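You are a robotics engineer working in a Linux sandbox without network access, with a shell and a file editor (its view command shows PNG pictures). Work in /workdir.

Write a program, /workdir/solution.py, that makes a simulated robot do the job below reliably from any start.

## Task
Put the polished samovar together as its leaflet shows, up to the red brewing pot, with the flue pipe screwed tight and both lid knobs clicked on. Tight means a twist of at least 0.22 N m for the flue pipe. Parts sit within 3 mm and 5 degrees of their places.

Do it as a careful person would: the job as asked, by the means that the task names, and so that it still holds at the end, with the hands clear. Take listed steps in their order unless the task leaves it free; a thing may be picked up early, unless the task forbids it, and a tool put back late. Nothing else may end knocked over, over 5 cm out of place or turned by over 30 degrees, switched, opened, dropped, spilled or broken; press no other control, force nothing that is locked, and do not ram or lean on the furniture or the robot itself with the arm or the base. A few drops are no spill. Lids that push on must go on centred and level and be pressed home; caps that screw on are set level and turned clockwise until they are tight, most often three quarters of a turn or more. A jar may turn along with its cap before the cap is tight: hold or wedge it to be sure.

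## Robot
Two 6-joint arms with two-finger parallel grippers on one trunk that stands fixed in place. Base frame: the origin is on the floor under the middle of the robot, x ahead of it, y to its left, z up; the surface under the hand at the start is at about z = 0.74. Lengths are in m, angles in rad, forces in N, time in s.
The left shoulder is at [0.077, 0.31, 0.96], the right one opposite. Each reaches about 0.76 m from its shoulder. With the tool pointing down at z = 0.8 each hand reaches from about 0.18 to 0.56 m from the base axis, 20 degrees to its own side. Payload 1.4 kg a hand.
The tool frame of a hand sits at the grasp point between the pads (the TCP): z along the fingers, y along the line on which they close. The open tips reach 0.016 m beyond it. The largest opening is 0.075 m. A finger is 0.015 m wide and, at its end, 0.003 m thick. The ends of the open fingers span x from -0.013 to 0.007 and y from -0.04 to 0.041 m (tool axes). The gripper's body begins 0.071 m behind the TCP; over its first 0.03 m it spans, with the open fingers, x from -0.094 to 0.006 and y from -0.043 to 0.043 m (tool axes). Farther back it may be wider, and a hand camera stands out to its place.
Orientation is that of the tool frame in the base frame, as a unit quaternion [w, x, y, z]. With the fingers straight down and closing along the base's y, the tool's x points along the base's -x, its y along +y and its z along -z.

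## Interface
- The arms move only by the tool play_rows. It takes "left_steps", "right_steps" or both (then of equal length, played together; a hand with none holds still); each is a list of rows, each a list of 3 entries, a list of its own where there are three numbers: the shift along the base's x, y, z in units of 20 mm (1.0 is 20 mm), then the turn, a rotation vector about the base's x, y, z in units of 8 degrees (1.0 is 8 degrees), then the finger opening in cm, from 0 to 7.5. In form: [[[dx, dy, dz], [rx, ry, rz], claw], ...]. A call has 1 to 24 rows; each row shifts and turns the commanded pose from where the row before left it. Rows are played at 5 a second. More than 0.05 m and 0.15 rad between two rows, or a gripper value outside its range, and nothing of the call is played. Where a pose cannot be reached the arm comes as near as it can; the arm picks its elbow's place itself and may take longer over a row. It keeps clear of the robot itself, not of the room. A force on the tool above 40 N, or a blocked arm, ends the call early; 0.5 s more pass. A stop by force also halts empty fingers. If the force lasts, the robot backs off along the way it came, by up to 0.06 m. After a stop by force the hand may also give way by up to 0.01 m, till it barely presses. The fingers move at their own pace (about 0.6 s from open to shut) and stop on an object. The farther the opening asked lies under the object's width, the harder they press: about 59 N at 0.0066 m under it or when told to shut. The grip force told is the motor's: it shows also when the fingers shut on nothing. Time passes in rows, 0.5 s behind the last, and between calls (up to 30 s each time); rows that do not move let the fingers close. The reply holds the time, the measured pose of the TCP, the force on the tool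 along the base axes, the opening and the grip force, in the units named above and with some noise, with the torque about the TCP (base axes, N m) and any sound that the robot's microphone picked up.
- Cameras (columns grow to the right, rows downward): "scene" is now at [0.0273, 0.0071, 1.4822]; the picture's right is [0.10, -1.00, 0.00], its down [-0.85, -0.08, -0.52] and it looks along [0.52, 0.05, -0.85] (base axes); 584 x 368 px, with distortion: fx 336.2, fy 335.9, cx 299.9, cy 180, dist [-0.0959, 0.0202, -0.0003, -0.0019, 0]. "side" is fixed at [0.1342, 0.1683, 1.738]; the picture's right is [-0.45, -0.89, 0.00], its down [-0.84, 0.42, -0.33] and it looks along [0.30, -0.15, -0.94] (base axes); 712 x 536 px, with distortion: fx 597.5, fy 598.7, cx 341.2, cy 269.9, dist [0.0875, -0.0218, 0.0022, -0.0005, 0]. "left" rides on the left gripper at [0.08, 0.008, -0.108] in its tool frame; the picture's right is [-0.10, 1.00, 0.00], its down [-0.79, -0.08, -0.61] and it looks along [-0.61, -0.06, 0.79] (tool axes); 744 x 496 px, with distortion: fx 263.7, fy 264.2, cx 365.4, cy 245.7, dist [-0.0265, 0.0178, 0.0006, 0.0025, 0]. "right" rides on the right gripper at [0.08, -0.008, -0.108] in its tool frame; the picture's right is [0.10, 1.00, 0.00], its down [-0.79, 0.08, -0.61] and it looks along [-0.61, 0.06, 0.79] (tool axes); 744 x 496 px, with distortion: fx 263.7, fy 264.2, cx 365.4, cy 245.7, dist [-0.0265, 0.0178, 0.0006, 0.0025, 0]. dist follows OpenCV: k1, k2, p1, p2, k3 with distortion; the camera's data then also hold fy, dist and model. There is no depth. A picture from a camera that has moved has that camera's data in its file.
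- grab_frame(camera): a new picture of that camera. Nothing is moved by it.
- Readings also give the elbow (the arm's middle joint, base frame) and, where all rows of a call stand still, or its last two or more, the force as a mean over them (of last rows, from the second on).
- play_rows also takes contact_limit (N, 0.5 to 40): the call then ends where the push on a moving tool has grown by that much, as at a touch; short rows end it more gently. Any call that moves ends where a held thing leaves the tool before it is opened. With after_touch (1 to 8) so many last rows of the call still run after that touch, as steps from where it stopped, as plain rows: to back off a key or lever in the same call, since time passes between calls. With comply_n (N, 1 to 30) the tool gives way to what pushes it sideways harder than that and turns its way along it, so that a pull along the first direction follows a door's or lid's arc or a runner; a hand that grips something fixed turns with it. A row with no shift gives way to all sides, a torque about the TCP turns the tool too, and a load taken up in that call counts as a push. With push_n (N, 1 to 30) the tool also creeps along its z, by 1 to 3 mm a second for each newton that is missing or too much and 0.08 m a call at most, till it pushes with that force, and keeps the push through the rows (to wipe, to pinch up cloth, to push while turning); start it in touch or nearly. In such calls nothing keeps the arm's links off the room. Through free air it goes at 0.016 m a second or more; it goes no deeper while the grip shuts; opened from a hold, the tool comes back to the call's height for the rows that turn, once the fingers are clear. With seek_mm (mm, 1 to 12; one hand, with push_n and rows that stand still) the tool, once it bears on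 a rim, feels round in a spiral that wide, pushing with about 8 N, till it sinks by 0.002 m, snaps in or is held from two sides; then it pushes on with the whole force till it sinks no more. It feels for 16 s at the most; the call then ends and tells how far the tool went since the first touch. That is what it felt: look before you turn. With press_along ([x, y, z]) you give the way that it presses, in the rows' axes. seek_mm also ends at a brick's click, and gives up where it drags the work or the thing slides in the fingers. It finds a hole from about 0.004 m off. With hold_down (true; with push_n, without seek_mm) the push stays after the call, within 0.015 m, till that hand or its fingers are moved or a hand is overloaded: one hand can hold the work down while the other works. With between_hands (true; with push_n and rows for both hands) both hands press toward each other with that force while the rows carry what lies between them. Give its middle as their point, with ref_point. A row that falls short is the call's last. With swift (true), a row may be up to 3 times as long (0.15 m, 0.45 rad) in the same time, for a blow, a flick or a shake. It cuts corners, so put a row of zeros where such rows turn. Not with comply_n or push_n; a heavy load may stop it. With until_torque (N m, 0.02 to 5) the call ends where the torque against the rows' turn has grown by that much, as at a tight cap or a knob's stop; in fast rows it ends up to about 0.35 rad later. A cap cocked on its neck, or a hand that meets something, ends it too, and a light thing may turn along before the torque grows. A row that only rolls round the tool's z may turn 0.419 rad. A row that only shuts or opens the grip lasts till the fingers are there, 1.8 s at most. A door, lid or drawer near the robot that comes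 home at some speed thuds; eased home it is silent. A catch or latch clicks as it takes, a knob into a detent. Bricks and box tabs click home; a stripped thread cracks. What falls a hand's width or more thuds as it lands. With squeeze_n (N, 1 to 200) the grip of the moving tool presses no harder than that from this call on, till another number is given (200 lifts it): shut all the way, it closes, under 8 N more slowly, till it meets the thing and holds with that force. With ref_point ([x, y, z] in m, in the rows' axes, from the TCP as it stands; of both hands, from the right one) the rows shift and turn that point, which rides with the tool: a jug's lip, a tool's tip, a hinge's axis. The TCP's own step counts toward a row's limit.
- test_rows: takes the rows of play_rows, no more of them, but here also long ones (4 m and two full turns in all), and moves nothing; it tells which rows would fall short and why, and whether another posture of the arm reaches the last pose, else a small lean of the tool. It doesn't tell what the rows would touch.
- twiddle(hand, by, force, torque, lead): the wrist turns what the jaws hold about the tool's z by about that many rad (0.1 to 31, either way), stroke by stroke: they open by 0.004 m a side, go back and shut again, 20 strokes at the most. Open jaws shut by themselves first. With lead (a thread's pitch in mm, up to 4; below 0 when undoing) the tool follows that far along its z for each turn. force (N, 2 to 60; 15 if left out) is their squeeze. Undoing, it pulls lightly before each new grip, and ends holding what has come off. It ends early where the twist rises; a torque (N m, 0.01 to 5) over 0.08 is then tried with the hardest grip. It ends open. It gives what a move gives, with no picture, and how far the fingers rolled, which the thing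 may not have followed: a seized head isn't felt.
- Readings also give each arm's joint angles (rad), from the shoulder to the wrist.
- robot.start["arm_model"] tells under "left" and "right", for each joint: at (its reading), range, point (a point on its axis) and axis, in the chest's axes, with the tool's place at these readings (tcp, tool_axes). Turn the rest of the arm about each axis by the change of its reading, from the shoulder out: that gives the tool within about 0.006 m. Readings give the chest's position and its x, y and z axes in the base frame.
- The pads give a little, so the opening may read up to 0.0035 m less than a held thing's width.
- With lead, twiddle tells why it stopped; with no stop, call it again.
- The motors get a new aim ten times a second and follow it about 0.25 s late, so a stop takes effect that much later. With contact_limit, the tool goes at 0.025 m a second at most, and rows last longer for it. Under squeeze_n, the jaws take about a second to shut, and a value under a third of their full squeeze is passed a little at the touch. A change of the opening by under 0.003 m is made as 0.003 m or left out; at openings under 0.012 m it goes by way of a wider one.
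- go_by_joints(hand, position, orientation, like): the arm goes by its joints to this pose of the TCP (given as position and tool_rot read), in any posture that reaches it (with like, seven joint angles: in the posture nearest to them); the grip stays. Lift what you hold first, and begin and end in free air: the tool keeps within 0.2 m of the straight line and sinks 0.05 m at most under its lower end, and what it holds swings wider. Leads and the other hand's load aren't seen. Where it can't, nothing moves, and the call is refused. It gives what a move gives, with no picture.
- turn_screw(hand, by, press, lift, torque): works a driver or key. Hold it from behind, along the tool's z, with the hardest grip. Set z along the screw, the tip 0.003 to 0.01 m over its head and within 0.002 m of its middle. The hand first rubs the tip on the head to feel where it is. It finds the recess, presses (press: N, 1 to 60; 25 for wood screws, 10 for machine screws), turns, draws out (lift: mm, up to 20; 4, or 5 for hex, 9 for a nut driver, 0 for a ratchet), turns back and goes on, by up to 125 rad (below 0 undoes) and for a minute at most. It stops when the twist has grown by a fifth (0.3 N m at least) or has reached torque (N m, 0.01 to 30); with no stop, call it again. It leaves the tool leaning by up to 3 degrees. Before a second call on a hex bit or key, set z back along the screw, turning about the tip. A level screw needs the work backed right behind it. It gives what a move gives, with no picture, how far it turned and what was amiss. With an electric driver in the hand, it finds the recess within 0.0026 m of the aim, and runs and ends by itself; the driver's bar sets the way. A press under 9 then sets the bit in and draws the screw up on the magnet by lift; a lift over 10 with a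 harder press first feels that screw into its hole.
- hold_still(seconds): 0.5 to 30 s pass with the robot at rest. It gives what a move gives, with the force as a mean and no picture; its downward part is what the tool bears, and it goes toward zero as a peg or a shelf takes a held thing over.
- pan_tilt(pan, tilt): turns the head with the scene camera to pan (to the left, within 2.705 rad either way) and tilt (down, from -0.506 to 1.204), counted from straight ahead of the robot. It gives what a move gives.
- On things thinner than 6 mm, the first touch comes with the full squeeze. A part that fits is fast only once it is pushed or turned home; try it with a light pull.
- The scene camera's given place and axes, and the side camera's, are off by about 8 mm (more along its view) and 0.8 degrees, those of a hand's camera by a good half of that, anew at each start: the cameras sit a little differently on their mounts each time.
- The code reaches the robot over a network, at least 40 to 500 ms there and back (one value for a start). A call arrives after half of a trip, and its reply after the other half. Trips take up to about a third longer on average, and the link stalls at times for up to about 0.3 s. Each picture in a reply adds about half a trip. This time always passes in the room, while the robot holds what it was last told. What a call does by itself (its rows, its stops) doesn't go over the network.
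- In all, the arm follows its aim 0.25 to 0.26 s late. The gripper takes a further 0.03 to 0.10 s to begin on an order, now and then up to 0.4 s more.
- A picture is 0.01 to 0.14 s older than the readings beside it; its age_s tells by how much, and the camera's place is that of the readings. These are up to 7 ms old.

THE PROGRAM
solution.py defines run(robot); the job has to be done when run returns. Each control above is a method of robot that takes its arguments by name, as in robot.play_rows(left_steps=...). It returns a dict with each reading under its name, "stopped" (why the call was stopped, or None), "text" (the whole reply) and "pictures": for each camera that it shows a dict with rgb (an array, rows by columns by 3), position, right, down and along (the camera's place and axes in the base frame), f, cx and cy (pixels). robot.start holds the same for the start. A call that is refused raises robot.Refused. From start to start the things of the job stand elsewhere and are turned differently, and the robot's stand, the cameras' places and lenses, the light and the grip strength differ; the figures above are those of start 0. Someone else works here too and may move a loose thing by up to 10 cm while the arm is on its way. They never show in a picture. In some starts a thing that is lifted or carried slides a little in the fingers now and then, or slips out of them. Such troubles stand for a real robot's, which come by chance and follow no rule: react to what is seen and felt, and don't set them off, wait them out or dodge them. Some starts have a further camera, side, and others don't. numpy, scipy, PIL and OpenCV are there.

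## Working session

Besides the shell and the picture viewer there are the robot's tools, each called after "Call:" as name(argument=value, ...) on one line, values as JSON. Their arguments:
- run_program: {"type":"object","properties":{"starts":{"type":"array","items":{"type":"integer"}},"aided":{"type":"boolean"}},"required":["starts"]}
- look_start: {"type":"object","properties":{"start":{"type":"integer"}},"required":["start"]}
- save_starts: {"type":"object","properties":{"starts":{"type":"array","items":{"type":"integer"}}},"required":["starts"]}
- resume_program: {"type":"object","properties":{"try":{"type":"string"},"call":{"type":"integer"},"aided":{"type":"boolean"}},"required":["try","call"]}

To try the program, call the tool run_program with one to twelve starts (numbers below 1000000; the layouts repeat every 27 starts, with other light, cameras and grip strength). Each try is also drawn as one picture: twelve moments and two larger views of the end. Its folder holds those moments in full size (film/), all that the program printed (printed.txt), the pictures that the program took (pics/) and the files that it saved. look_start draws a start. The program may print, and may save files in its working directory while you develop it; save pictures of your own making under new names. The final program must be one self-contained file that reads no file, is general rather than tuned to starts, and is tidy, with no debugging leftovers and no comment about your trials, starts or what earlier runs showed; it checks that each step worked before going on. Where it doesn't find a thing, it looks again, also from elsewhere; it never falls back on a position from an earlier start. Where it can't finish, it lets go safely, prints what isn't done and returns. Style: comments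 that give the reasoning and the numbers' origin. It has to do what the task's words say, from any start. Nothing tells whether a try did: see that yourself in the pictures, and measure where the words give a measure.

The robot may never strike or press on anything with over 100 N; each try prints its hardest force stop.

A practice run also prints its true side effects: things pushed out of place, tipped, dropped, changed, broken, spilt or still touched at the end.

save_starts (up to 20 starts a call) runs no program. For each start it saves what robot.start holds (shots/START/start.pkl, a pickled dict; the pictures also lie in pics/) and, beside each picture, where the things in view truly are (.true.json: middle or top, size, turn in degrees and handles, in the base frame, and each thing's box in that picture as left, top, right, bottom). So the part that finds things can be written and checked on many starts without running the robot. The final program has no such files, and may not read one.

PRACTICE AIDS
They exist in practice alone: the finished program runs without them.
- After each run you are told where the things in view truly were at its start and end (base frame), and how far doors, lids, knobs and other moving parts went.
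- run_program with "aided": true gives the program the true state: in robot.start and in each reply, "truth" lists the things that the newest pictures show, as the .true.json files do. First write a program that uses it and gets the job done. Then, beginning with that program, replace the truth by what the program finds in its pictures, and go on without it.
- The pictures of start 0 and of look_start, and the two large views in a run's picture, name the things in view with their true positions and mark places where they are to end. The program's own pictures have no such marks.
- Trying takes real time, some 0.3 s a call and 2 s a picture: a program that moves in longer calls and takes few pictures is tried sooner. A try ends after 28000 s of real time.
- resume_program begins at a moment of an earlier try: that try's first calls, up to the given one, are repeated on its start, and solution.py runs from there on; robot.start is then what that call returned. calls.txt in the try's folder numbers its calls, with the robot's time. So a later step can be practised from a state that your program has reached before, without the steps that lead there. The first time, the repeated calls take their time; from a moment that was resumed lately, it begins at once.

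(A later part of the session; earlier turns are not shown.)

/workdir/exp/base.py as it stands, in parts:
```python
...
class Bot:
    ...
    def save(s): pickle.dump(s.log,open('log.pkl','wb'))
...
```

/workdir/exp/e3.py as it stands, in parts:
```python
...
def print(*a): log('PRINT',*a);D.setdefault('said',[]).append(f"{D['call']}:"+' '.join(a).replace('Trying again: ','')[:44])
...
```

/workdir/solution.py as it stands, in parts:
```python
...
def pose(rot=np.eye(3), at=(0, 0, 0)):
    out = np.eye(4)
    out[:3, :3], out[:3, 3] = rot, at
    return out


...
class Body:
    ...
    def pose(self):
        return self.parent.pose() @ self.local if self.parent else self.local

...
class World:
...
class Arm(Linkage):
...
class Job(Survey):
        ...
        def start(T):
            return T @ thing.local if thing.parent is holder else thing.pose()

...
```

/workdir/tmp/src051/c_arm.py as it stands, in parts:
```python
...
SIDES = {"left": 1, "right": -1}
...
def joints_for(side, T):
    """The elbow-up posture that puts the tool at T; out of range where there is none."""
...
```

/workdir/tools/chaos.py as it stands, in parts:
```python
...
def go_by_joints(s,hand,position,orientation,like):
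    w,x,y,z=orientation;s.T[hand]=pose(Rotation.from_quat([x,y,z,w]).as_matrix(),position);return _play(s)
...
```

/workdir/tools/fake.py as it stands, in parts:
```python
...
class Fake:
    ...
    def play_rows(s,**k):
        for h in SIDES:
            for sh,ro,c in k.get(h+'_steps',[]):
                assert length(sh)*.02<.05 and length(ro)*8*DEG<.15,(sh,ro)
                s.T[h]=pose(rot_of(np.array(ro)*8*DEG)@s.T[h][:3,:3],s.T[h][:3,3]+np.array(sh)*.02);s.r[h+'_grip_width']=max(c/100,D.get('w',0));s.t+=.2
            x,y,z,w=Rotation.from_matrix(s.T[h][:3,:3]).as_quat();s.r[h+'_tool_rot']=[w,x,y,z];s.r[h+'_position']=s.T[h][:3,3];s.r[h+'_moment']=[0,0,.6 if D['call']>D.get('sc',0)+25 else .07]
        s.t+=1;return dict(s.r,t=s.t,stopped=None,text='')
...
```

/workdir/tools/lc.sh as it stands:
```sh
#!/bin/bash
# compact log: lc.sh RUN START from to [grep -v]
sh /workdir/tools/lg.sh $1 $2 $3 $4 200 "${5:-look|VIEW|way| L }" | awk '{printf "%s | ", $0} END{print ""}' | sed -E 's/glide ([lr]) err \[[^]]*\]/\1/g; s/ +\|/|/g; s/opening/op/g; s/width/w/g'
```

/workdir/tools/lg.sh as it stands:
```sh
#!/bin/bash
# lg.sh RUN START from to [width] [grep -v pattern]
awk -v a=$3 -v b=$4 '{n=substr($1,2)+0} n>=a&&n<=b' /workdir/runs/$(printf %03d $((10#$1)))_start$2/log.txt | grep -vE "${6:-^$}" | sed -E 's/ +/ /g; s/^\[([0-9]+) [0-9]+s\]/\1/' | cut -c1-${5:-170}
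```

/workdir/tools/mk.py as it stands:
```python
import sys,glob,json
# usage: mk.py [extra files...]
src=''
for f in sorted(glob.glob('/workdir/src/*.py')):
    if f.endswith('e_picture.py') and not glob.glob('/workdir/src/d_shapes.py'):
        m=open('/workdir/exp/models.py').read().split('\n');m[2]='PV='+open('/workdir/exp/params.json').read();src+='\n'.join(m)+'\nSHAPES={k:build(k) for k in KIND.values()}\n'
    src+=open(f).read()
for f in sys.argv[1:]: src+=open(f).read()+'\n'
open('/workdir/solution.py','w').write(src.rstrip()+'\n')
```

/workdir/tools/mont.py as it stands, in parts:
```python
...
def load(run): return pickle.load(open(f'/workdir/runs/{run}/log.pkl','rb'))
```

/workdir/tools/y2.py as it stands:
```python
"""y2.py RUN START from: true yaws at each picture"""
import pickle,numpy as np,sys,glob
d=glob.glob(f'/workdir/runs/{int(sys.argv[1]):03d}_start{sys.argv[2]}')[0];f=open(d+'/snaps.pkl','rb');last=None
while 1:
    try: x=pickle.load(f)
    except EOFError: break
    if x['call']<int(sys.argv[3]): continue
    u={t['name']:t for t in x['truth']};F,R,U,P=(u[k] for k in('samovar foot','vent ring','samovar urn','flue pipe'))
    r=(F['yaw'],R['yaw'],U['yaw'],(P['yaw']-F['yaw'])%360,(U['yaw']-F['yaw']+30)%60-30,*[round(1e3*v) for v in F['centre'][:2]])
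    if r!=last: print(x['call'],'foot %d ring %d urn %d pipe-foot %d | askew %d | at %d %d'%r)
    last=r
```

Call:
run_program(starts=[2,15,20,24,33,36], aided=true)

```text
start 2: the program ran to its end; ended at 1397 s after 919 calls; force stops 0; side effects: none; picture: runs/053_start2/film.png
truly, at the start (base frame, m): samovar foot middle [0.458, 0.075, 0.776], turned -159.0 degrees; vent ring middle [0.616, 0.136, 0.752], turned 127.0 degrees; samovar urn middle [0.415, 0.338, 0.796], turned -75.0 degrees; tap key middle [0.666, 0.05, 0.767], turned 163.0 degrees; samovar handle middle [0.628, -0.144, 0.757], turned -97.0 degrees; samovar handle middle [0.62, -0.203, 0.757], turned -97.0 degrees; samovar lid middle [0.494, -0.148, 0.753], turned -92.0 degrees; samovar crown middle [0.311, -0.011, 0.754], turned -118.0 degrees; red brewing pot middle [0.344, -0.146, 0.769], turned -59.0 degrees; brewing pot lid middle [0.41, -0.255, 0.754], turned 90.0 degrees; flue pipe middle [0.626, 0.308, 0.757], turned -10.0 degrees; lid knob middle [0.606, 0.035, 0.749], turned -149.0 degrees; lid knob middle [0.336, 0.179, 0.749], turned -113.0 degrees; polishing holder middle [0.628, -0.143, 0.753], turned -97.0 degrees
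truly, at the end (base frame, m): samovar foot middle [0.35, 0.031, 0.776], turned -164.0 degrees; vent ring middle [0.351, 0.031, 0.782], turned 102.0 degrees; samovar urn middle [0.332, 0.009, 0.843], turned -43.0 degrees; tap key middle [0.292, -0.032, 0.841], turned 136.0 degrees; samovar handle middle [0.41, -0.024, 0.877], turned -43.0 degrees; samovar handle middle [0.293, 0.087, 0.877], turned -43.0 degrees; samovar lid middle [0.35, 0.031, 0.906], turned -43.0 degrees; samovar crown middle [0.35, 0.031, 0.933], turned -72.0 degrees; red brewing pot middle [0.35, 0.031, 0.97], turned -43.0 degrees; brewing pot lid middle [0.351, 0.032, 1.006], turned 167.0 degrees; flue pipe middle [0.35, 0.031, 0.866], turned -87.0 degrees; lid knob middle [0.382, 0.001, 0.916], turned -163.0 degrees; lid knob middle [0.318, 0.061, 0.916], turned -143.0 degrees; large gear middle [0.365, 0.705, 0.764], turned -90.0 degrees
OK 2.4 cpu 81 ["askew -5.4/['-6']", "askew 0.6/['1']", '507:the urn had turned on the foot', "askew 1.7/['1']"]

start 15: the program ran to its end; ended at 1148 s after 870 calls; force stops 0; side effects: none; picture: runs/053_start15/film.png
truly, at the start (base frame, m): samovar foot middle [0.492, 0.221, 0.776], turned -84.0 degrees; vent ring middle [0.352, 0.363, 0.752], turned -68.0 degrees; samovar urn middle [0.534, 0.485, 0.796], turned 138.0 degrees; tap key middle [0.331, 0.225, 0.767], turned 98.0 degrees; samovar handle middle [0.6, 0.011, 0.757], turned -74.0 degrees; samovar handle middle [0.617, -0.046, 0.757], turned -74.0 degrees; samovar lid middle [0.449, 0.016, 0.753], turned 169.0 degrees; samovar crown middle [0.486, -0.184, 0.754], turned -140.0 degrees; red brewing pot middle [0.36, -0.123, 0.769], turned 5.0 degrees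; brewing pot lid middle [0.599, -0.19, 0.754], turned -114.0 degrees; flue pipe middle [0.643, 0.256, 0.757], turned 113.0 degrees; lid knob middle [0.38, 0.268, 0.749], turned -16.0 degrees; lid knob middle [0.632, 0.16, 0.749], turned 31.0 degrees; polishing holder middle [0.6, 0.012, 0.753], turned -74.0 degrees
truly, at the end (base frame, m): samovar foot middle [0.35, 0.027, 0.776], turned -136.0 degrees; vent ring middle [0.35, 0.026, 0.782], turned -149.0 degrees; samovar urn middle [0.331, 0.047, 0.843], turned -136.0 degrees; tap key middle [0.292, 0.088, 0.841], turned 44.0 degrees; samovar handle middle [0.292, -0.03, 0.877], turned 44.0 degrees; samovar handle middle [0.41, 0.082, 0.877], turned -136.0 degrees; samovar lid middle [0.35, 0.026, 0.906], turned -136.0 degrees; samovar crown middle [0.35, 0.026, 0.933], turned -96.0 degrees; red brewing pot middle [0.35, 0.026, 0.97], turned -136.0 degrees; brewing pot lid middle [0.35, 0.026, 1.006], turned -85.0 degrees; flue pipe middle [0.35, 0.027, 0.866], turned -170.0 degrees; lid knob middle [0.381, 0.056, 0.916], turned -16.0 degrees; lid knob middle [0.318, -0.005, 0.916], turned 60.0 degrees; large gear middle [0.365, 0.805, 0.764], turned -90.0 degrees
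OK 2.1 cpu 74 ["askew 5.9/['6']", "askew 0.6/['0']", '498:the urn had turned on the foot', "askew 0.4/['0']"]

start 20: the program ran to its end; ended at 1205 s after 898 calls; force stops 0; side effects: none; picture: runs/053_start20/film.png
truly, at the start (base frame, m): samovar foot middle [0.49, 0.128, 0.776], turned -88.0 degrees; vent ring middle [0.337, 0.392, 0.752], turned 68.0 degrees; samovar urn middle [0.494, 0.456, 0.796], turned -78.0 degrees; tap key middle [0.522, 0.227, 0.767], turned -152.0 degrees; samovar handle middle [0.61, -0.041, 0.757], turned -84.0 degrees; samovar handle middle [0.616, -0.101, 0.757], turned -84.0 degrees; samovar lid middle [0.49, -0.015, 0.753], turned -90.0 degrees; samovar crown middle [0.361, -0.003, 0.754], turned -120.0 degrees; red brewing pot middle [0.441, -0.165, 0.769], turned 49.0 degrees; brewing pot lid middle [0.604, -0.23, 0.754], turned -96.0 degrees; flue pipe middle [0.667, 0.289, 0.757], turned 166.0 degrees; lid knob middle [0.361, 0.311, 0.749], turned -6.0 degrees; lid knob middle [0.346, 0.173, 0.749], turned -7.0 degrees; polishing holder middle [0.609, -0.041, 0.753], turned -84.0 degrees
truly, at the end (base frame, m): samovar foot middle [0.35, 0.035, 0.776], turned -103.0 degrees; vent ring middle [0.35, 0.033, 0.782], turned 9.0 degrees; samovar urn middle [0.33, 0.011, 0.843], turned -42.0 degrees; tap key middle [0.291, -0.031, 0.841], turned 138.0 degrees; samovar handle middle [0.41, -0.02, 0.877], turned -42.0 degrees; samovar handle middle [0.288, 0.086, 0.877], turned -42.0 degrees; samovar lid middle [0.349, 0.034, 0.906], turned -42.0 degrees; samovar crown middle [0.351, 0.035, 0.933], turned -145.0 degrees; red brewing pot middle [0.351, 0.035, 0.97], turned -42.0 degrees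; brewing pot lid middle [0.351, 0.036, 1.006], turned -64.0 degrees; flue pipe middle [0.35, 0.035, 0.866], turned 101.0 degrees; lid knob middle [0.382, 0.004, 0.916], turned -49.0 degrees; lid knob middle [0.317, 0.063, 0.916], turned -34.0 degrees; large gear middle [0.365, 0.755, 0.764], turned -90.0 degrees
CHECK urn:2.8mm,0d,t0 key:2.5mm,0d,t0 handle:3.7mm,0d,t15 cpu 77 ["askew 7.9/['8']", "askew 0.7/['1']", '498:the urn had turned on the foot', "askew 1.1/['1']"]

start 24: the program ran to its end; ended at 1659 s after 978 calls; force stops 0; side effects: none; picture: runs/053_start24/film.png
truly, at the start (base frame, m): samovar foot middle [0.476, 0.137, 0.776], turned 166.0 degrees; vent ring middle [0.225, 0.222, 0.752], turned 150.0 degrees; samovar urn middle [0.456, 0.342, 0.796], turned -97.0 degrees; tap key middle [0.442, -0.271, 0.767], turned -178.0 degrees; samovar handle middle [0.511, -0.165, 0.757], turned -93.0 degrees; samovar handle middle [0.509, -0.225, 0.757], turned -93.0 degrees; samovar lid middle [0.393, -0.067, 0.753], turned -87.0 degrees; samovar crown middle [0.24, 0.074, 0.754], turned -60.0 degrees; red brewing pot middle [0.25, -0.17, 0.769], turned 100.0 degrees; brewing pot lid middle [0.386, -0.234, 0.754], turned -174.0 degrees; flue pipe middle [0.308, 0.373, 0.757], turned -94.0 degrees; lid knob middle [0.34, -0.159, 0.749], turned -80.0 degrees; lid knob middle [0.369, 0.152, 0.749], turned -93.0 degrees; polishing holder middle [0.511, -0.164, 0.753], turned -93.0 degrees; samovar leaflet middle [0.675, 0.131, 0.873], turned -92.0 degrees
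truly, at the end (base frame, m): samovar foot middle [0.338, 0.05, 0.776], turned 134.0 degrees; vent ring middle [0.337, 0.05, 0.782], turned 132.0 degrees; samovar urn middle [0.317, 0.028, 0.843], turned -41.0 degrees; tap key middle [0.28, -0.015, 0.841], turned 140.0 degrees; samovar handle middle [0.398, -0.002, 0.877], turned -41.0 degrees; samovar handle middle [0.274, 0.102, 0.877], turned -41.0 degrees; samovar lid middle [0.337, 0.049, 0.906], turned -40.0 degrees; samovar crown middle [0.338, 0.049, 0.933], turned -85.0 degrees; red brewing pot middle [0.338, 0.05, 0.97], turned -41.0 degrees; brewing pot lid middle [0.339, 0.051, 1.006], turned -94.0 degrees; flue pipe middle [0.338, 0.05, 0.866], turned 130.0 degrees; lid knob middle [0.304, 0.078, 0.916], turned -75.0 degrees; lid knob middle [0.371, 0.021, 0.916], turned -104.0 degrees; large gear middle [0.265, 0.705, 0.764], turned -90.0 degrees; gear cover middle [0.375, 0.67, 0.754], turned -90.0 degrees; paddle beater middle [0.505, 0.6, 0.809], turned -90.0 degrees
CHECK handle:3.1mm,0d,t15 foot:0.0mm,-5d,t0 cpu 86 ['117:the right hand falls short', "askew 5.1/['5']", '510:the urn had turned on the foot', "askew 5.2/['5']", '564:the urn had turned on the foot', "askew 5.2/['5']", '616:the urn had turned on the foot', "askew 5.5/['5']", '642:The urn stays turned by 5 degrees from the f']

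start 33: the program ran to its end; ended at 1756 s after 1167 calls; force stops 0; side effects: none; picture: runs/053_start33/film.png
truly, at the start (base frame, m): samovar foot middle [0.448, 0.219, 0.776], turned 81.0 degrees; vent ring middle [0.587, 0.187, 0.752], turned -126.0 degrees; samovar urn middle [0.439, 0.539, 0.796], turned -174.0 degrees; tap key middle [0.563, -0.18, 0.767], turned -175.0 degrees; samovar handle middle [0.59, -0.017, 0.757], turned -91.0 degrees; samovar handle middle [0.589, -0.077, 0.757], turned -91.0 degrees; samovar lid middle [0.467, 0.064, 0.753], turned -92.0 degrees; samovar crown middle [0.346, -0.002, 0.754], turned 85.0 degrees; red brewing pot middle [0.442, -0.123, 0.769], turned -120.0 degrees; brewing pot lid middle [0.694, -0.109, 0.754], turned -134.0 degrees; flue pipe middle [0.611, 0.367, 0.757], turned -140.0 degrees; lid knob middle [0.374, 0.099, 0.749], turned -141.0 degrees; lid knob middle [0.437, 0.325, 0.749], turned 109.0 degrees; polishing holder middle [0.59, -0.016, 0.753], turned -91.0 degrees
truly, at the end (base frame, m): samovar foot middle [0.356, 0.032, 0.776], turned -6.0 degrees; vent ring middle [0.356, 0.033, 0.782], turned 175.0 degrees; samovar urn middle [0.331, 0.021, 0.843], turned -65.0 degrees; tap key middle [0.279, -0.003, 0.841], turned 115.0 degrees; samovar handle middle [0.392, -0.039, 0.877], turned -65.0 degrees; samovar handle middle [0.323, 0.107, 0.877], turned -65.0 degrees; samovar lid middle [0.356, 0.033, 0.906], turned -65.0 degrees; samovar crown middle [0.355, 0.032, 0.933], turned 20.0 degrees; red brewing pot middle [0.355, 0.032, 0.97], turned -65.0 degrees; brewing pot lid middle [0.356, 0.032, 1.006], turned -93.0 degrees; flue pipe middle [0.356,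 0.032, 0.866], turned 128.0 degrees; lid knob middle [0.337, 0.073, 0.916], turned -85.0 degrees; lid knob middle [0.374, -0.007, 0.916], turned 44.0 degrees; large gear middle [0.365, 0.805, 0.764], turned -90.0 degrees
CHECK handle:3.0mm,0d,t25 cpu 97 ['43:the lid has been moved', "askew 29.2/['29']", "askew 0.2/['0']", '570:the urn had turned on the foot', "askew 5.1/['4']", "askew 1.7/['1']", '684:the urn had turned on the foot', "askew 1.2/['1']"]

start 36: the program ran to its end; ended at 2143 s after 1340 calls; force stops 0; side effects: none; picture: runs/053_start36/film.png
truly, at the start (base frame, m): samovar foot middle [0.474, 0.072, 0.776], turned -106.0 degrees; vent ring middle [0.334, 0.075, 0.752], turned 43.0 degrees; samovar urn middle [0.461, 0.378, 0.796], turned 165.0 degrees; tap key middle [0.602, -0.265, 0.767], turned -17.0 degrees; samovar handle middle [0.65, -0.122, 0.757], turned -70.0 degrees; samovar handle middle [0.671, -0.178, 0.757], turned -70.0 degrees; samovar lid middle [0.482, -0.094, 0.753], turned -77.0 degrees; samovar crown middle [0.338, -0.078, 0.754], turned 152.0 degrees; red brewing pot middle [0.388, -0.282, 0.769], turned -107.0 degrees; brewing pot lid middle [0.495, -0.33, 0.754], turned 50.0 degrees; flue pipe middle [0.633, 0.113, 0.757], turned 48.0 degrees; lid knob middle [0.375, -0.168, 0.749], turned -143.0 degrees; lid knob middle [0.486, 0.207, 0.749], turned -22.0 degrees; polishing holder middle [0.65, -0.121, 0.753], turned -70.0 degrees
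truly, at the end (base frame, m): samovar foot middle [0.348, 0.018, 0.776], turned -137.0 degrees; samovar urn middle [0.355, -0.009, 0.843], turned 15.0 degrees; tap key middle [0.371, -0.064, 0.841], turned 16.0 degrees; samovar handle middle [0.425, 0.04, 0.877], turned -164.0 degrees; samovar handle middle [0.268, -0.003, 0.877], turned 15.0 degrees; samovar lid middle [0.347, 0.018, 0.906], turned -166.0 degrees; samovar crown middle [0.347, 0.018, 0.933], turned 152.0 degrees; red brewing pot middle [0.347, 0.018, 0.97], turned 15.0 degrees; brewing pot lid middle [0.347, 0.018, 1.006], turned 95.0 degrees; flue pipe middle [0.348, 0.018, 0.866], turned 91.0 degrees; lid knob middle [0.39, 0.029, 0.916], turned -130.0 degrees; lid knob middle [0.305, 0.007, 0.916], turned -8.0 degrees; large gear middle [0.365, 0.655, 0.764], turned -90.0 degrees; gear cover middle [0.475, 0.62, 0.754], turned -90.0 degrees
CHECK foot:0.0mm,28d,t0 cpu 109 ["askew -11.5/['-11']", "askew -3.4/['-3']", "askew -3.9/['-3']", '646:the urn had turned on the foot', "askew -6.1/['-6']", "askew 2.4/['-1']", "askew -0.3/['-6']", '754:the urn had turned on the foot', "askew -5.7/['-6']", "askew -4.1/['-4']", "askew -1.7/['-1']", '865:the urn had turned on the foot']
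```

```bash
cd /workdir && export OMP_NUM_THREADS=1; python tools/y2.py 53 36 480 | head -50; sh tools/lc.sh 53 36 865 905 | cut -c1-1800; echo; sh tools/lc.sh 53 24 488 510 | cut -c1-900; sh tools/lg.sh 53 24 112 120 220
```

```text
491 foot -103 ring 42 urn -54 pipe-foot 256 | askew -11 | at 348 31
528 foot -103 ring 42 urn -54 pipe-foot 19 | askew -11 | at 348 31
558 foot -103 ring 42 urn -54 pipe-foot 228 | askew -11 | at 348 31
569 foot -103 ring 41 urn -54 pipe-foot 228 | askew -11 | at 348 31
600 foot -103 ring 41 urn -54 pipe-foot 267 | askew -11 | at 348 31
621 foot -101 ring 43 urn -44 pipe-foot 266 | askew -3 | at 348 30
643 foot -99 ring 45 urn -42 pipe-foot 266 | askew -3 | at 346 29
670 foot -99 ring 45 urn -42 pipe-foot 249 | askew -3 | at 346 29
676 foot -99 ring 44 urn -45 pipe-foot 228 | askew -6 | at 347 28
710 foot -113 ring 69 urn 5 pipe-foot 312 | askew -2 | at 350 28
727 foot -110 ring 73 urn 9 pipe-foot 313 | askew -1 | at 348 26
749 foot -109 ring 72 urn 5 pipe-foot 313 | askew -6 | at 348 26
778 foot -109 ring 72 urn 5 pipe-foot 295 | askew -6 | at 348 26
791 foot -111 ring 70 urn 3 pipe-foot 223 | askew -6 | at 349 27
828 foot -111 ring 71 urn 4 pipe-foot 264 | askew -5 | at 349 27
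843 foot -109 ring 73 urn 7 pipe-foot 266 | askew -4 | at 347 23
860 foot -109 ring 74 urn 10 pipe-foot 267 | askew -1 | at 347 23
892 foot -109 ring 74 urn 10 pipe-foot 250 | askew -1 | at 347 23
941 foot -137 ring 68 urn 15 pipe-foot 236 | askew -28 | at 348 18
953 foot -137 ring 68 urn 15 pipe-foot 228 | askew -28 | at 348 18
865 ASKEW -1.7 true urn-foot -1 pipe 267| 865 PRINT Trying again: the urn had turned on the foot| 867 r z 922.1 [2.2, -0.2, -2.9]| 884 op 24.0 w 33.3 53.6| 885 l z 797.5 [0.0, -1.9, 4.2] -0.01| 886 l z 797.5 [2.9, -4.6, 7.3] 0.04| 889 op 56.0 w 56.3 0.1| 895 op 0.0 w 32.9 54.9| 896 l z 796.7 [-5.2, 3.5, 3.5] 0.12| 897 l z 796.7 [-1.8, 1.3, 4.9] 0.32| 898 l z 794.2 [-2.9, 2.0, 12.2] 0.08| 899 l z 793.9 [-3.7, 0.6, 12.6] 0.07| 900 l z 793.9 [-2.5, 0.8, 12.9] 0.11| 901 l z 793.9 [0.0, 1.9, 13.8] 0.15| 902 l z 794.6 [-6.0, 4.0, 3.3] 0.23| 903 l z 793.9 [-4.6, 4.1, 12.4] 0.34| 904 l z 793.7 [-0.8, 2.2, 13.4] 0.42| 905 l z 792.8 [-4.4, 3.7, 13.6] 0.17| 

497 op 24.0 w 33.3 51.2| 498 bear 15 z 795.8 [-0.4, 1.0, 12.5]| 499 l z 795.1 [-2.6, 2.1, 12.2] -0.45| 500 l z 793.9 [-1.2, 2.2, 14.7] -0.35| 501 l z 792.8 [-2.5, -0.3, 17.8] -0.24| 502 l z 793.0 [-2.3, 1.1, 13.1] -0.7| 503 l z 791.2 [-0.6, -0.4, 19.4] -0.83| 504 l z 789.9 [0.5, 0.1, 19.7] -0.59| 505 bear 2 z 792.6 [1.3, -2.0, 3.8]| 505 SLACKENED False| 508 op 56.0 w 56.3 0.0| 509 l z 960.5 [-4.6, 5.7, -2.3]| 510 PRINT Trying again: the urn had turned on the foot| 
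112 look r ring78 crow69 pipe71
113 glide r err [-1.4 -0.8 -1.5] z 783.7 [-0.1, 1.0, 1.7] L 
114 glide r err [ 0.1 -0.1 -0.8] z 784.3 [-0.7, 0.4, -0.7] L 
115 look r urn62 crow63 | ring q72 d0.1,0.0 [227.8 223.9 740. ] t0.1 true [225. 222.] [740. 764.] t0 y150.0
116 TEXT right hand out of reach, approached as far as the arm can: row 4 (row 4: the arm would meet the robot's body; short by 0.004 m and 0.0 rad)
117 PRINT Trying again: the right hand falls short
119 opening 75.0 width 75.0 0.1
120 glide r err [-1. -0.1 -2.5] z 827.5 [0.7, -1.5, -1.4] 
```

View /workdir/runs/053_start36/film.png

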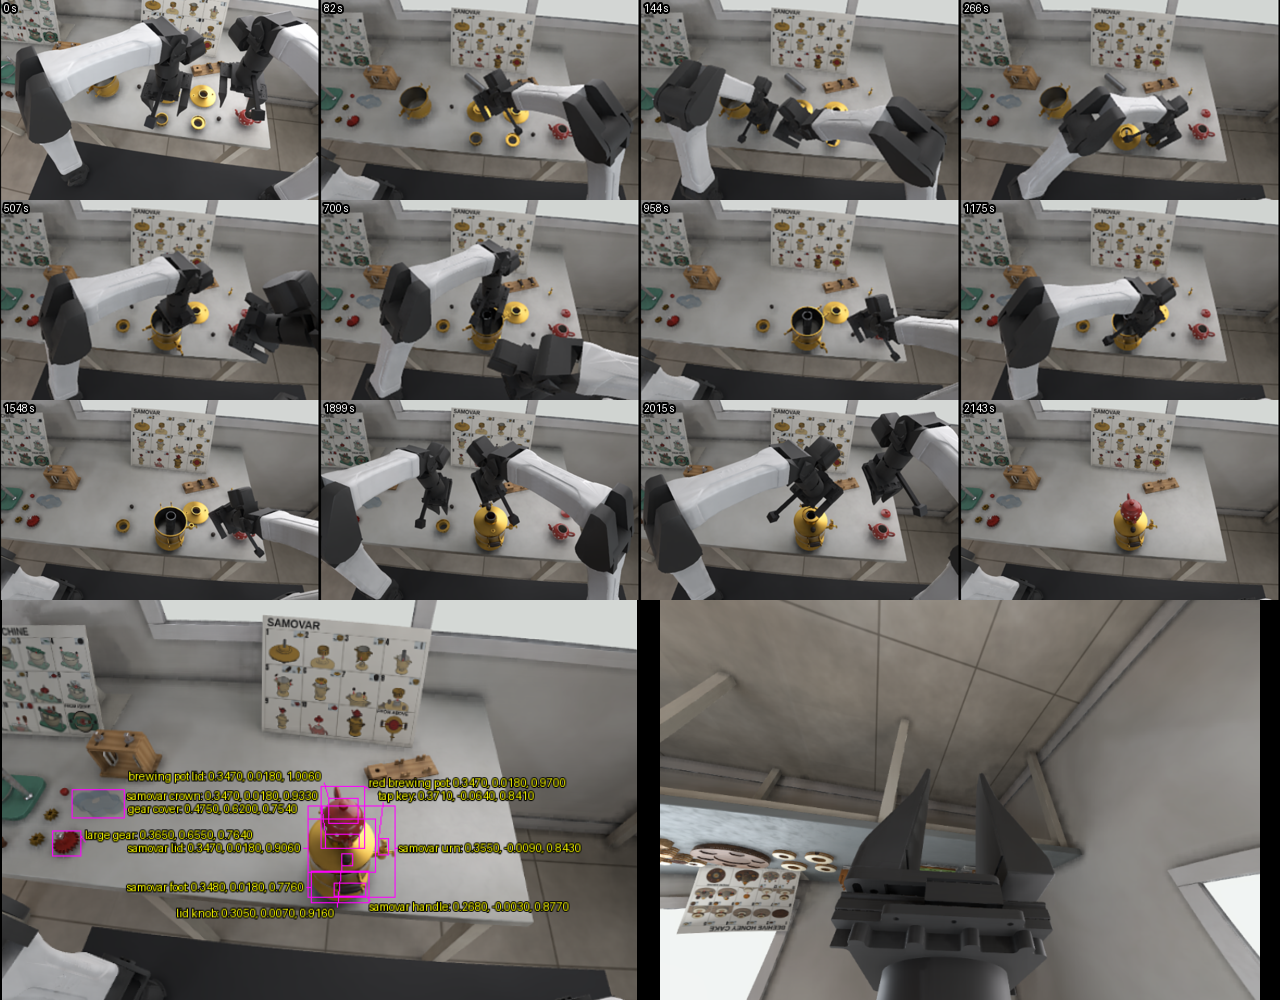

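```bash
cd /workdir && export OMP_NUM_THREADS=1 && python tools/mk.py && python -m py_compile solution.py && wc -l solution.py && cp solution.py tmp/solution054.py && cp -r src tmp/src054; grep -nE "truth|open\(|pickle|import os|TODO|debug|\bstart [0-9]|run [0-9]|trial run" solution.py | head; sed -n 1,45p solution.py; grep -n "print(" solution.py; python -m pyflakes solution.py 2>&1 | head -5
```

```text
2692 solution.py
"""Puts the samovar together as its leaflet shows.

The head camera finds the parts, and the hand cameras fit each part's edges closely. The foot is set
down where both arms reach it. Then each part in turn is picked up, steered into its seat while the
other hand watches, fastened if need be, and checked. A step that fails is tried again.
"""

import collections
import contextlib
import dataclasses
import functools
import itertools

import cv2
import numpy as np
from scipy.spatial import ConvexHull, cKDTree
from scipy.spatial.transform import Rotation

MM = 1e-3
DEG = np.pi / 180
TABLE_Z = 0.74
EX, EY, EZ = np.eye(3)


# ----------------------------------------------------------------------------
# Poses (4 x 4 matrices) and small changes of them ([shift, rotation vector])
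# ----------------------------------------------------------------------------

def rot_x(a):
    c, s = np.cos(a), np.sin(a)
    return np.array([[1, 0, 0], [0, c, -s], [0, s, c]])


def rot_y(a):
    c, s = np.cos(a), np.sin(a)
    return np.array([[c, 0, s], [0, 1, 0], [-s, 0, c]])


def rot_z(a):
    c, s = np.cos(a), np.sin(a)
    return np.array([[c, -s, 0], [s, c, 0], [0, 0, 1]])


def rot_of(vector):
    return cv2.Rodrigues(np.array(vector, float))[0]
2576:            return print(f"The urn stays turned by {askew / DEG:.0f} degrees from the foot's pads.")
2666:                print(f"Trying again: {setback}")
2691:        print(f"Giving up: {reason}. Not fitted: {', '.join(map(str, job.loose))}.")
python3.13: No module named pyflakes
```

Call:
run_program(starts=[141,165])

```text
start 141: the program ran to its end; ended at 1430 s after 946 calls; force stops 0; side effects: none; picture: runs/054_start141/film.png
truly, at the start (base frame, m): samovar foot middle [0.448, 0.219, 0.776], turned 81.0 degrees; vent ring middle [0.587, 0.187, 0.752], turned -126.0 degrees; samovar urn middle [0.439, 0.539, 0.796], turned -174.0 degrees; tap key middle [0.563, -0.18, 0.767], turned -175.0 degrees; samovar handle middle [0.59, -0.017, 0.757], turned -91.0 degrees; samovar handle middle [0.589, -0.077, 0.757], turned -91.0 degrees; samovar lid middle [0.467, 0.064, 0.753], turned -92.0 degrees; samovar crown middle [0.346, -0.002, 0.754], turned 85.0 degrees; red brewing pot middle [0.442, -0.123, 0.769], turned -120.0 degrees; brewing pot lid middle [0.694, -0.109, 0.754], turned -134.0 degrees; flue pipe middle [0.611, 0.367, 0.757], turned -140.0 degrees; lid knob middle [0.374, 0.099, 0.749], turned -141.0 degrees; lid knob middle [0.437, 0.325, 0.749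], turned 109.0 degrees; polishing holder middle [0.59, -0.016, 0.753], turned -91.0 degrees
truly, at the end (base frame, m): samovar foot middle [0.347, 0.025, 0.776], turned 15.0 degrees; vent ring middle [0.347, 0.025, 0.782], turned -169.0 degrees; samovar urn middle [0.326, 0.004, 0.843], turned -45.0 degrees; tap key middle [0.285, -0.036, 0.841], turned 135.0 degrees; samovar handle middle [0.403, -0.032, 0.877], turned -45.0 degrees; samovar handle middle [0.289, 0.081, 0.877], turned -45.0 degrees; samovar lid middle [0.347, 0.025, 0.906], turned -45.0 degrees; samovar crown middle [0.347, 0.024, 0.933], turned 55.0 degrees; red brewing pot middle [0.346, 0.026, 0.97], turned -45.0 degrees; brewing pot lid middle [0.347, 0.026, 1.006], turned -102.0 degrees; flue pipe middle [0.347, 0.025, 0.866], turned 151.0 degrees; lid knob middle [0.316, 0.056, 0.916], turned 176.0 degrees; lid knob middle [0.378, -0.006, 0.916], turned 65.0 degrees; large gear middle [0.365, 0.805, 0.764], turned -90.0 degrees
Trying again: the vent ring has been moved
Trying again: the vent ring is not where it was seen

start 165: the program ran to its end; ended at 563 s after 379 calls; force stops 0; side effects: none; picture: runs/054_start165/film.png
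truly, at the start (base frame, m): samovar foot middle [0.481, 0.178, 0.776], turned 138.0 degrees; vent ring middle [0.337, 0.138, 0.752], turned 67.0 degrees; samovar urn middle [0.371, 0.367, 0.796], turned -13.0 degrees; tap key middle [0.385, 0.067, 0.767], turned -4.0 degrees; samovar handle middle [0.684, 0.186, 0.757], turned -40.0 degrees; samovar handle middle [0.729, 0.147, 0.757], turned -40.0 degrees; samovar lid middle [0.599, 0.081, 0.753], turned -50.0 degrees; samovar crown middle [0.447, 0.023, 0.754], turned -45.0 degrees; red brewing pot middle [0.566, -0.116, 0.769], turned -24.0 degrees; brewing pot lid middle [0.685, 0.007, 0.754], turned 112.0 degrees; flue pipe middle [0.221, 0.24, 0.757], turned -71.0 degrees; lid knob middle [0.542, 0.321, 0.749], turned -94.0 degrees; lid knob middle [0.527, 0.429, 0.749], turned 122.0 degrees; paddle beater middle [0.216, 0.64, 0.809], turned -45.0 degrees; polishing holder middle [0.683, 0.186, 0.753], turned -40.0 degrees
truly, at the end (base frame, m): samovar foot middle [0.373, 0.109, 0.776], turned 119.0 degrees; vent ring middle [0.373, 0.108, 0.782], turned 51.0 degrees; samovar urn middle [0.349, 0.123, 0.843], turned -120.0 degrees; tap key middle [0.373, 0.216, 0.747], turned 76.0 degrees; samovar handle middle [0.684, 0.186, 0.757], turned -40.0 degrees; samovar handle middle [0.729, 0.147, 0.757], turned -40.0 degrees; samovar lid middle [0.599, 0.081, 0.753], turned -50.0 degrees; samovar crown middle [0.339, 0.515, 0.754], turned 15.0 degrees; red brewing pot middle [0.566, -0.116, 0.769], turned -24.0 degrees; brewing pot lid middle [0.685, 0.007, 0.754], turned 112.0 degrees; flue pipe middle [0.363, 0.298, 0.757], turned -31.0 degrees; lid knob middle [0.542, 0.321, 0.749], turned -94.0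 degrees; lid knob middle [0.527, 0.429, 0.749], turned 122.0 degrees; paddle beater middle [0.216, 0.64, 0.809], turned -45.0 degrees; beater holder middle [0.188, 0.668, 0.792], turned -45.0 degrees; gear cover middle [0.074, 0.597, 0.754], turned -45.0 degrees
Trying again: the urn is not where it was seen
Trying again: the right hand falls short
Trying again: the right hand falls short
Trying again: the right hand falls short
Trying again: the right hand falls short
Trying again: the right hand falls short
Trying again: the right hand falls short
Trying again: the right hand falls short
Trying again: the right hand falls short
Giving up: too many setbacks. Not fitted: the lid, the brewing pot, the crown, the flue pipe, the brewing pot lid, the tap key, the lid knob, the lid knob, the handle, the handle.
```

```bash
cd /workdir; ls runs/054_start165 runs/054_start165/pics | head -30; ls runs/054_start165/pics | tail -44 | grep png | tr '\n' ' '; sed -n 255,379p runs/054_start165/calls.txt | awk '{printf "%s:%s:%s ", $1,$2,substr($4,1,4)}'
```

```text
runs/054_start165:
calls.txt
film
film.png
pics
printed.txt
solution.py

runs/054_start165/pics:
000_left.json
000_left.png
000_right.json
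000_right.png
000_scene.json
000_scene.png
000_side.json
000_side.png
005_scene.json
005_scene.png
008_left.json
008_left.png
012_right.json
012_right.png
014_right.json
014_right.png
020_left.json
020_left.png
023_left.json
023_left.png
025_left.json
299_left.png 300_right.png 311_left.png 312_right.png 313_scene.png 321_scene.png 323_right.png 328_right.png 330_right.png 338_right.png 341_right.png 342_left.png 345_right.png 346_left.png 352_right.png 353_left.png 360_scene.png 366_scene.png 371_scene.png 376_scene.png 381_scene.png 386_scene.png 255:430.0:play 256:430.8:play 257:431.5:play 258:431.6:grab 259:431.6:grab 260:432.9:play 261:433.6:play 262:434.4:play 263:435.2:play 264:435.2:grab 265:435.3:grab 266:437.5:play 267:438.7:play 268:439.9:play 269:440.8:play 270:442.2:play 271:443.1:play 272:444.1:play 273:445.1:play 274:446.8:play 275:446.9:grab 276:447.0:grab 277:447.6:grab 278:454.1:play 279:455.6:play 280:460.4:play 281:461.2:go_b 282:462.0:play 283:462.8:play 284:465.1:play 285:465.2:grab 286:467.5:play 287:467.6:grab 288:468.7:play 289:469.5:play 290:470.2:play 291:471.2:play 292:471.3:grab 293:472.4:play 294:472.5:grab 295:474.2:play 296:475.5:play 297:476.4:play 298:477.2:play 299:478.4:play 300:479.3:play 301:481.5:play 302:481.6:grab 303:486.0:play 304:489.3:play 305:489.3:grab 306:489.4:grab 307:490.6:play 308:490.7:grab 309:490.8:grab 310:492.6:play 311:495.3:play 312:497.7:play 313:498.7:play 314:500.6:play 315:500.7:grab 316:500.8:grab 317:507.1:play 318:510.8:play 319:511.6:go_b 320:512.3:play 321:513.1:play 322:516.3:play 323:516.4:grab 324:522.0:play 325:523.8:play 326:524.5:go_b 327:525.3:play 328:526.1:play 329:526.1:grab 330:527.1:play 331:527.9:go_b 332:528.6:play 333:529.4:play 334:529.5:grab 335:530.5:play 336:531.2:go_b 337:532.0:play 338:532.8:play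 339:532.8:grab 340:533.8:play 341:534.5:go_b 342:535.3:play 343:536.1:play 344:536.1:grab 345:537.4:play 346:538.2:go_b 347:538.9:play 348:539.7:play 349:539.7:grab 350:540.7:play 351:541.4:go_b 352:542.2:play 353:543.0:play 354:543.8:play 355:544.5:go_b 356:545.3:play 357:546.0:play 358:546.8:play 359:547.6:go_b 360:548.4:play 361:549.1:play 362:549.9:play 363:550.7:go_b 364:551.5:play 365:552.2:play 366:553.0:play 367:553.8:go_b 368:554.5:play 369:555.3:play 370:556.1:play 371:556.8:go_b 372:557.7:play 373:558.5:play 374:559.3:play 375:560.0:go_b 376:560.8:play 377:561.5:play 378:562.3:play 379:563.1:go_b 
```

View /workdir/runs/054_start165/film.png

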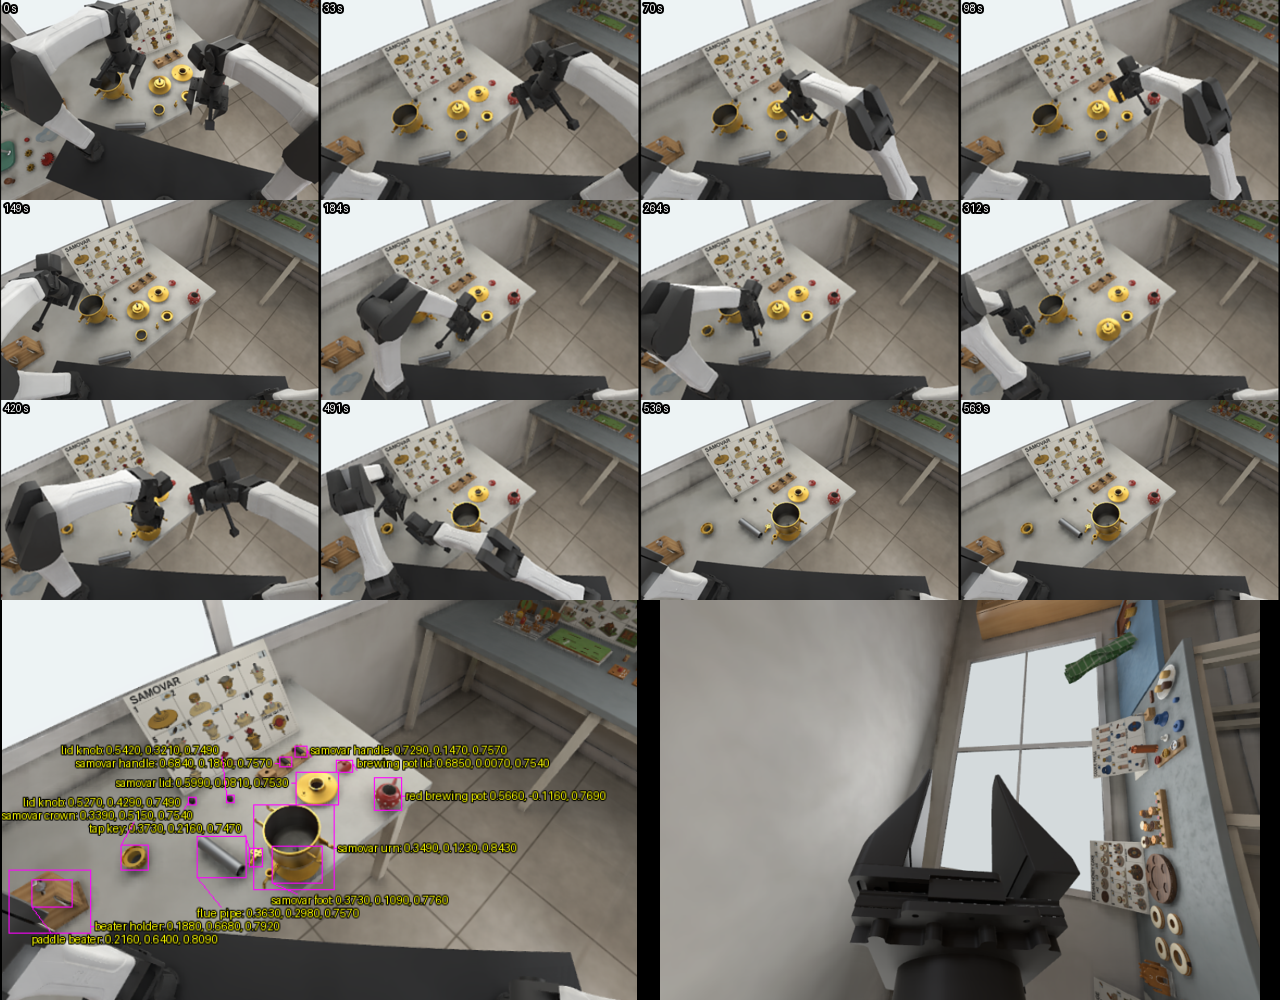

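```bash
cd /workdir && export OMP_NUM_THREADS=1; ls runs/054_start165/film | tr '\n' ' '; python - <<'E'
import json,glob
from PIL import Image
d='runs/054_start165/pics/'
for n in ['338_right','341_right','342_left','345_right','346_left','352_right','353_left']:
    j=json.load(open(d+n+'.json'));print(n,{k:j[k] for k in j if k in('position','along','t')})
ims=[Image.open(d+n+'.png').convert('RGB').resize((496,330)) for n in ['321_scene','345_right','346_left','352_right','353_left','360_scene']]
W=Image.new('RGB',(1488,660))
for i,im in enumerate(ims): W.paste(im,(496*(i%3),330*(i//3)))
W.save('tmp/a.png')
E
```

```text
00_0s.png 01_33s.png 02_70s.png 03_98s.png 04_149s.png 05_184s.png 06_264s.png 07_312s.png 08_420s.png 09_491s.png 10_536s.png 11_563s.png 338_right {'position': [0.2682, 0.1221, 0.8243], 'along': [-0.3727, 0.9271, -0.0395]}
341_right {'position': [0.2524, 0.2084, 0.8099], 'along': [0.4492, 0.8928, -0.0333]}
342_left {'position': [0.3242, 0.46, 0.9244], 'along': [0.4161, -0.078, -0.906]}
345_right {'position': [0.2528, 0.2103, 0.7945], 'along': [0.4563, 0.8889, -0.0391]}
346_left {'position': [0.3242, 0.46, 0.9244], 'along': [0.4163, -0.0777, -0.9059]}
352_right {'position': [0.2545, 0.2092, 0.8238], 'along': [0.461, 0.8866, -0.0373]}
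353_left {'position': [0.3245, 0.46, 0.9242], 'along': [0.4167, -0.0782, -0.9057]}
```

View /workdir/tmp/a.png

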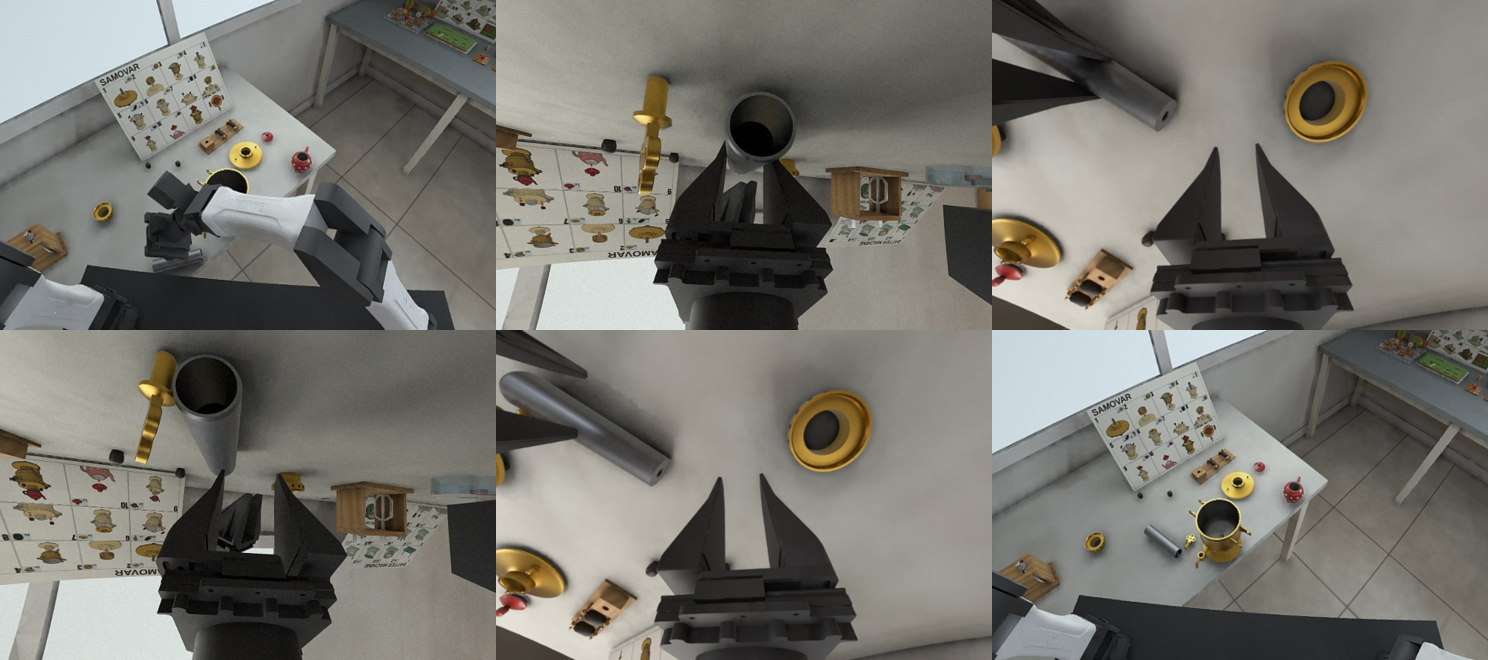

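```bash
cd /workdir && export OMP_NUM_THREADS=1; cat > exp/e13.py <<'E'
# experiment: why does the right hand fall short?
def run(robot):
    np.set_printoptions(precision=3,suppress=True,linewidth=200)
    def show(tag,r):
        T=pose(Rotation.from_quat(np.roll(r['right_tool_rot'],-1)).as_matrix(),r['right_position'])
        print(tag,[l[:330] for l in r.get('text','').split('\n') if l and not l.startswith(('left_','right_','t:','chest','head pan'))][:4],'\n joints',r['right_joint angles'],'mine',joints_for('right',T),'at',r['right_position'],'left',r['left_position'])
    show('start',robot.start)
    w=World();arms=[Arm(robot,w,s) for s in SIDES] if 'pictures' in robot.start and 'left' in robot.start['pictures'] else None
    r=robot.play_rows(right_steps=[[[0,0,0],[0,0,0],4.4]]);show('still',r)
    r=robot.go_by_joints(hand='right',position=r['right_position'],orientation=r['right_tool_rot'],like=r['right_joint angles']);show('gbj',r)
    r=robot.play_rows(right_steps=[[[0,0,0],[0,0,0],4.4]]);show('still',r)
E
python tools/mk.py exp/e13.py; sed -n 1,75p src/c_arm.py
```

```text
# ----------------------------------------------------------------------------
# The arms' geometry (from robot.start["arm_model"], with all joints at zero)
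# ----------------------------------------------------------------------------

SIDES = {"left": 1, "right": -1}
UPPER_ARM, FOREARM, WRIST = 0.264, np.array([-0.06, 0, 0.245]), 0.074
TOOL = np.array([0.044, 0, 0.1663])  # from where the last two axes cross to the TCP
LINKS = [0.02 * EX, UPPER_ARM * EZ, FOREARM, WRIST * EZ, 0 * EZ, TOOL]
JOINTS = [(rot_z, 2), (rot_y, 1), (rot_y, 1), (rot_y, 1), (rot_x, 0), (rot_z, 2)]
# The first joint is kept to the front, the second off the trunk, and the elbow short of
# straight (0.24), where it would flip.
JOINT_LOW = np.array([-1.75, -0.75, 0.50, -1.536, -1.536, -2.059])
JOINT_HIGH = np.array([1.75, 1.62, 2.75, 1.536, 1.536, 2.059])
DOWN = np.diag([-1.0, 1.0, -1.0])


def shoulder(side):
    return np.array([0.06, 0.3 * SIDES[side], 0.96])


def joints_read(side, reply):
    """The six moving joints, with the same signs for both arms."""
    j, s = reply[side + "_joint angles"], -SIDES[side]
    return np.array([s * j[0], j[1], j[3], j[4], s * (j[5] - np.pi / 2), s * j[6]])


def chain(side, q):
    """The frames behind the six joints, then the tool's."""
    rot, at, frames = np.eye(3), shoulder(side), []
    for (turn, _), angle, link in zip(JOINTS, q, LINKS):
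        rot = rot @ turn(angle)
        frames.append(pose(rot, at))
        at = at + rot @ link
    return frames + [pose(rot, at)]


def forward(side, q):
    return chain(side, q)[-1]


def jacobian(frames):
    """Change of the tool, in its own axes, for each rad of each joint."""
    axes = np.array([T[:3, k] for T, (_, k) in zip(frames, JOINTS)])
    levers = frames[-1][:3, 3] - np.array(frames)[:-1, :3, 3]
    rot = frames[-1][:3, :3]
    return np.hstack([np.cross(axes, levers) @ rot, axes @ rot]).T


def joints_for(side, T):
    """The elbow-up posture that puts the tool at T; out of range where there is none."""
    x, y, z = T[:3, 3] - T[:3, :3] @ TOOL - shoulder(side)
    heading = np.arctan2(y, x)
    rot = rot_z(-heading) @ T[:3, :3]
    pitch = (np.arctan2(rot[0, 2], rot[2, 2]) + 1) % (2 * np.pi) - 1
    out, up = np.hypot(x, y) - 0.02 - WRIST * np.sin(pitch), z - WRIST * np.cos(pitch)
    fore = np.hypot(FOREARM[0], FOREARM[2])
    cos = (out * out + up * up - UPPER_ARM ** 2 - fore ** 2) / (2 * UPPER_ARM * fore)
    bend = np.arccos(max(cos, -1)) if cos < 1 else 1 - cos
    lift = np.arctan2(out, up) - np.arctan2(fore * np.sin(bend), UPPER_ARM + fore * np.cos(bend))
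    elbow = bend - np.arctan2(FOREARM[0], FOREARM[2])
    return np.array([heading, lift, elbow, pitch - lift - elbow,
                     np.arctan2(-rot[1, 2], np.hypot(rot[1, 0], rot[1, 1])),
                     np.arctan2(rot[1, 0], rot[1, 1])])


def slack(q):
    """How far the nearest joint is from the end of its range, or the elbow from folding the hand onto the upper arm."""
    return min((q - JOINT_LOW).min(), (JOINT_HIGH - q).min(), 2.8 - q[2] - q[3] / 2)


def gravity_torques(frames, load):
    """N m on each joint from rough link masses, and from `load` kg at the TCP."""
    at = np.array(frames)[:, :3, 3]
    weights = [(1, 1.2, (at[1] + at[2]) / 2), (2, 1.0, (at[2] + at[3]) / 2), (3, 0.8, at[4]),
               (5, 0.9, apply(frames[6], [-0.044, 0, -0.11])), (5, load, at[6])]
```

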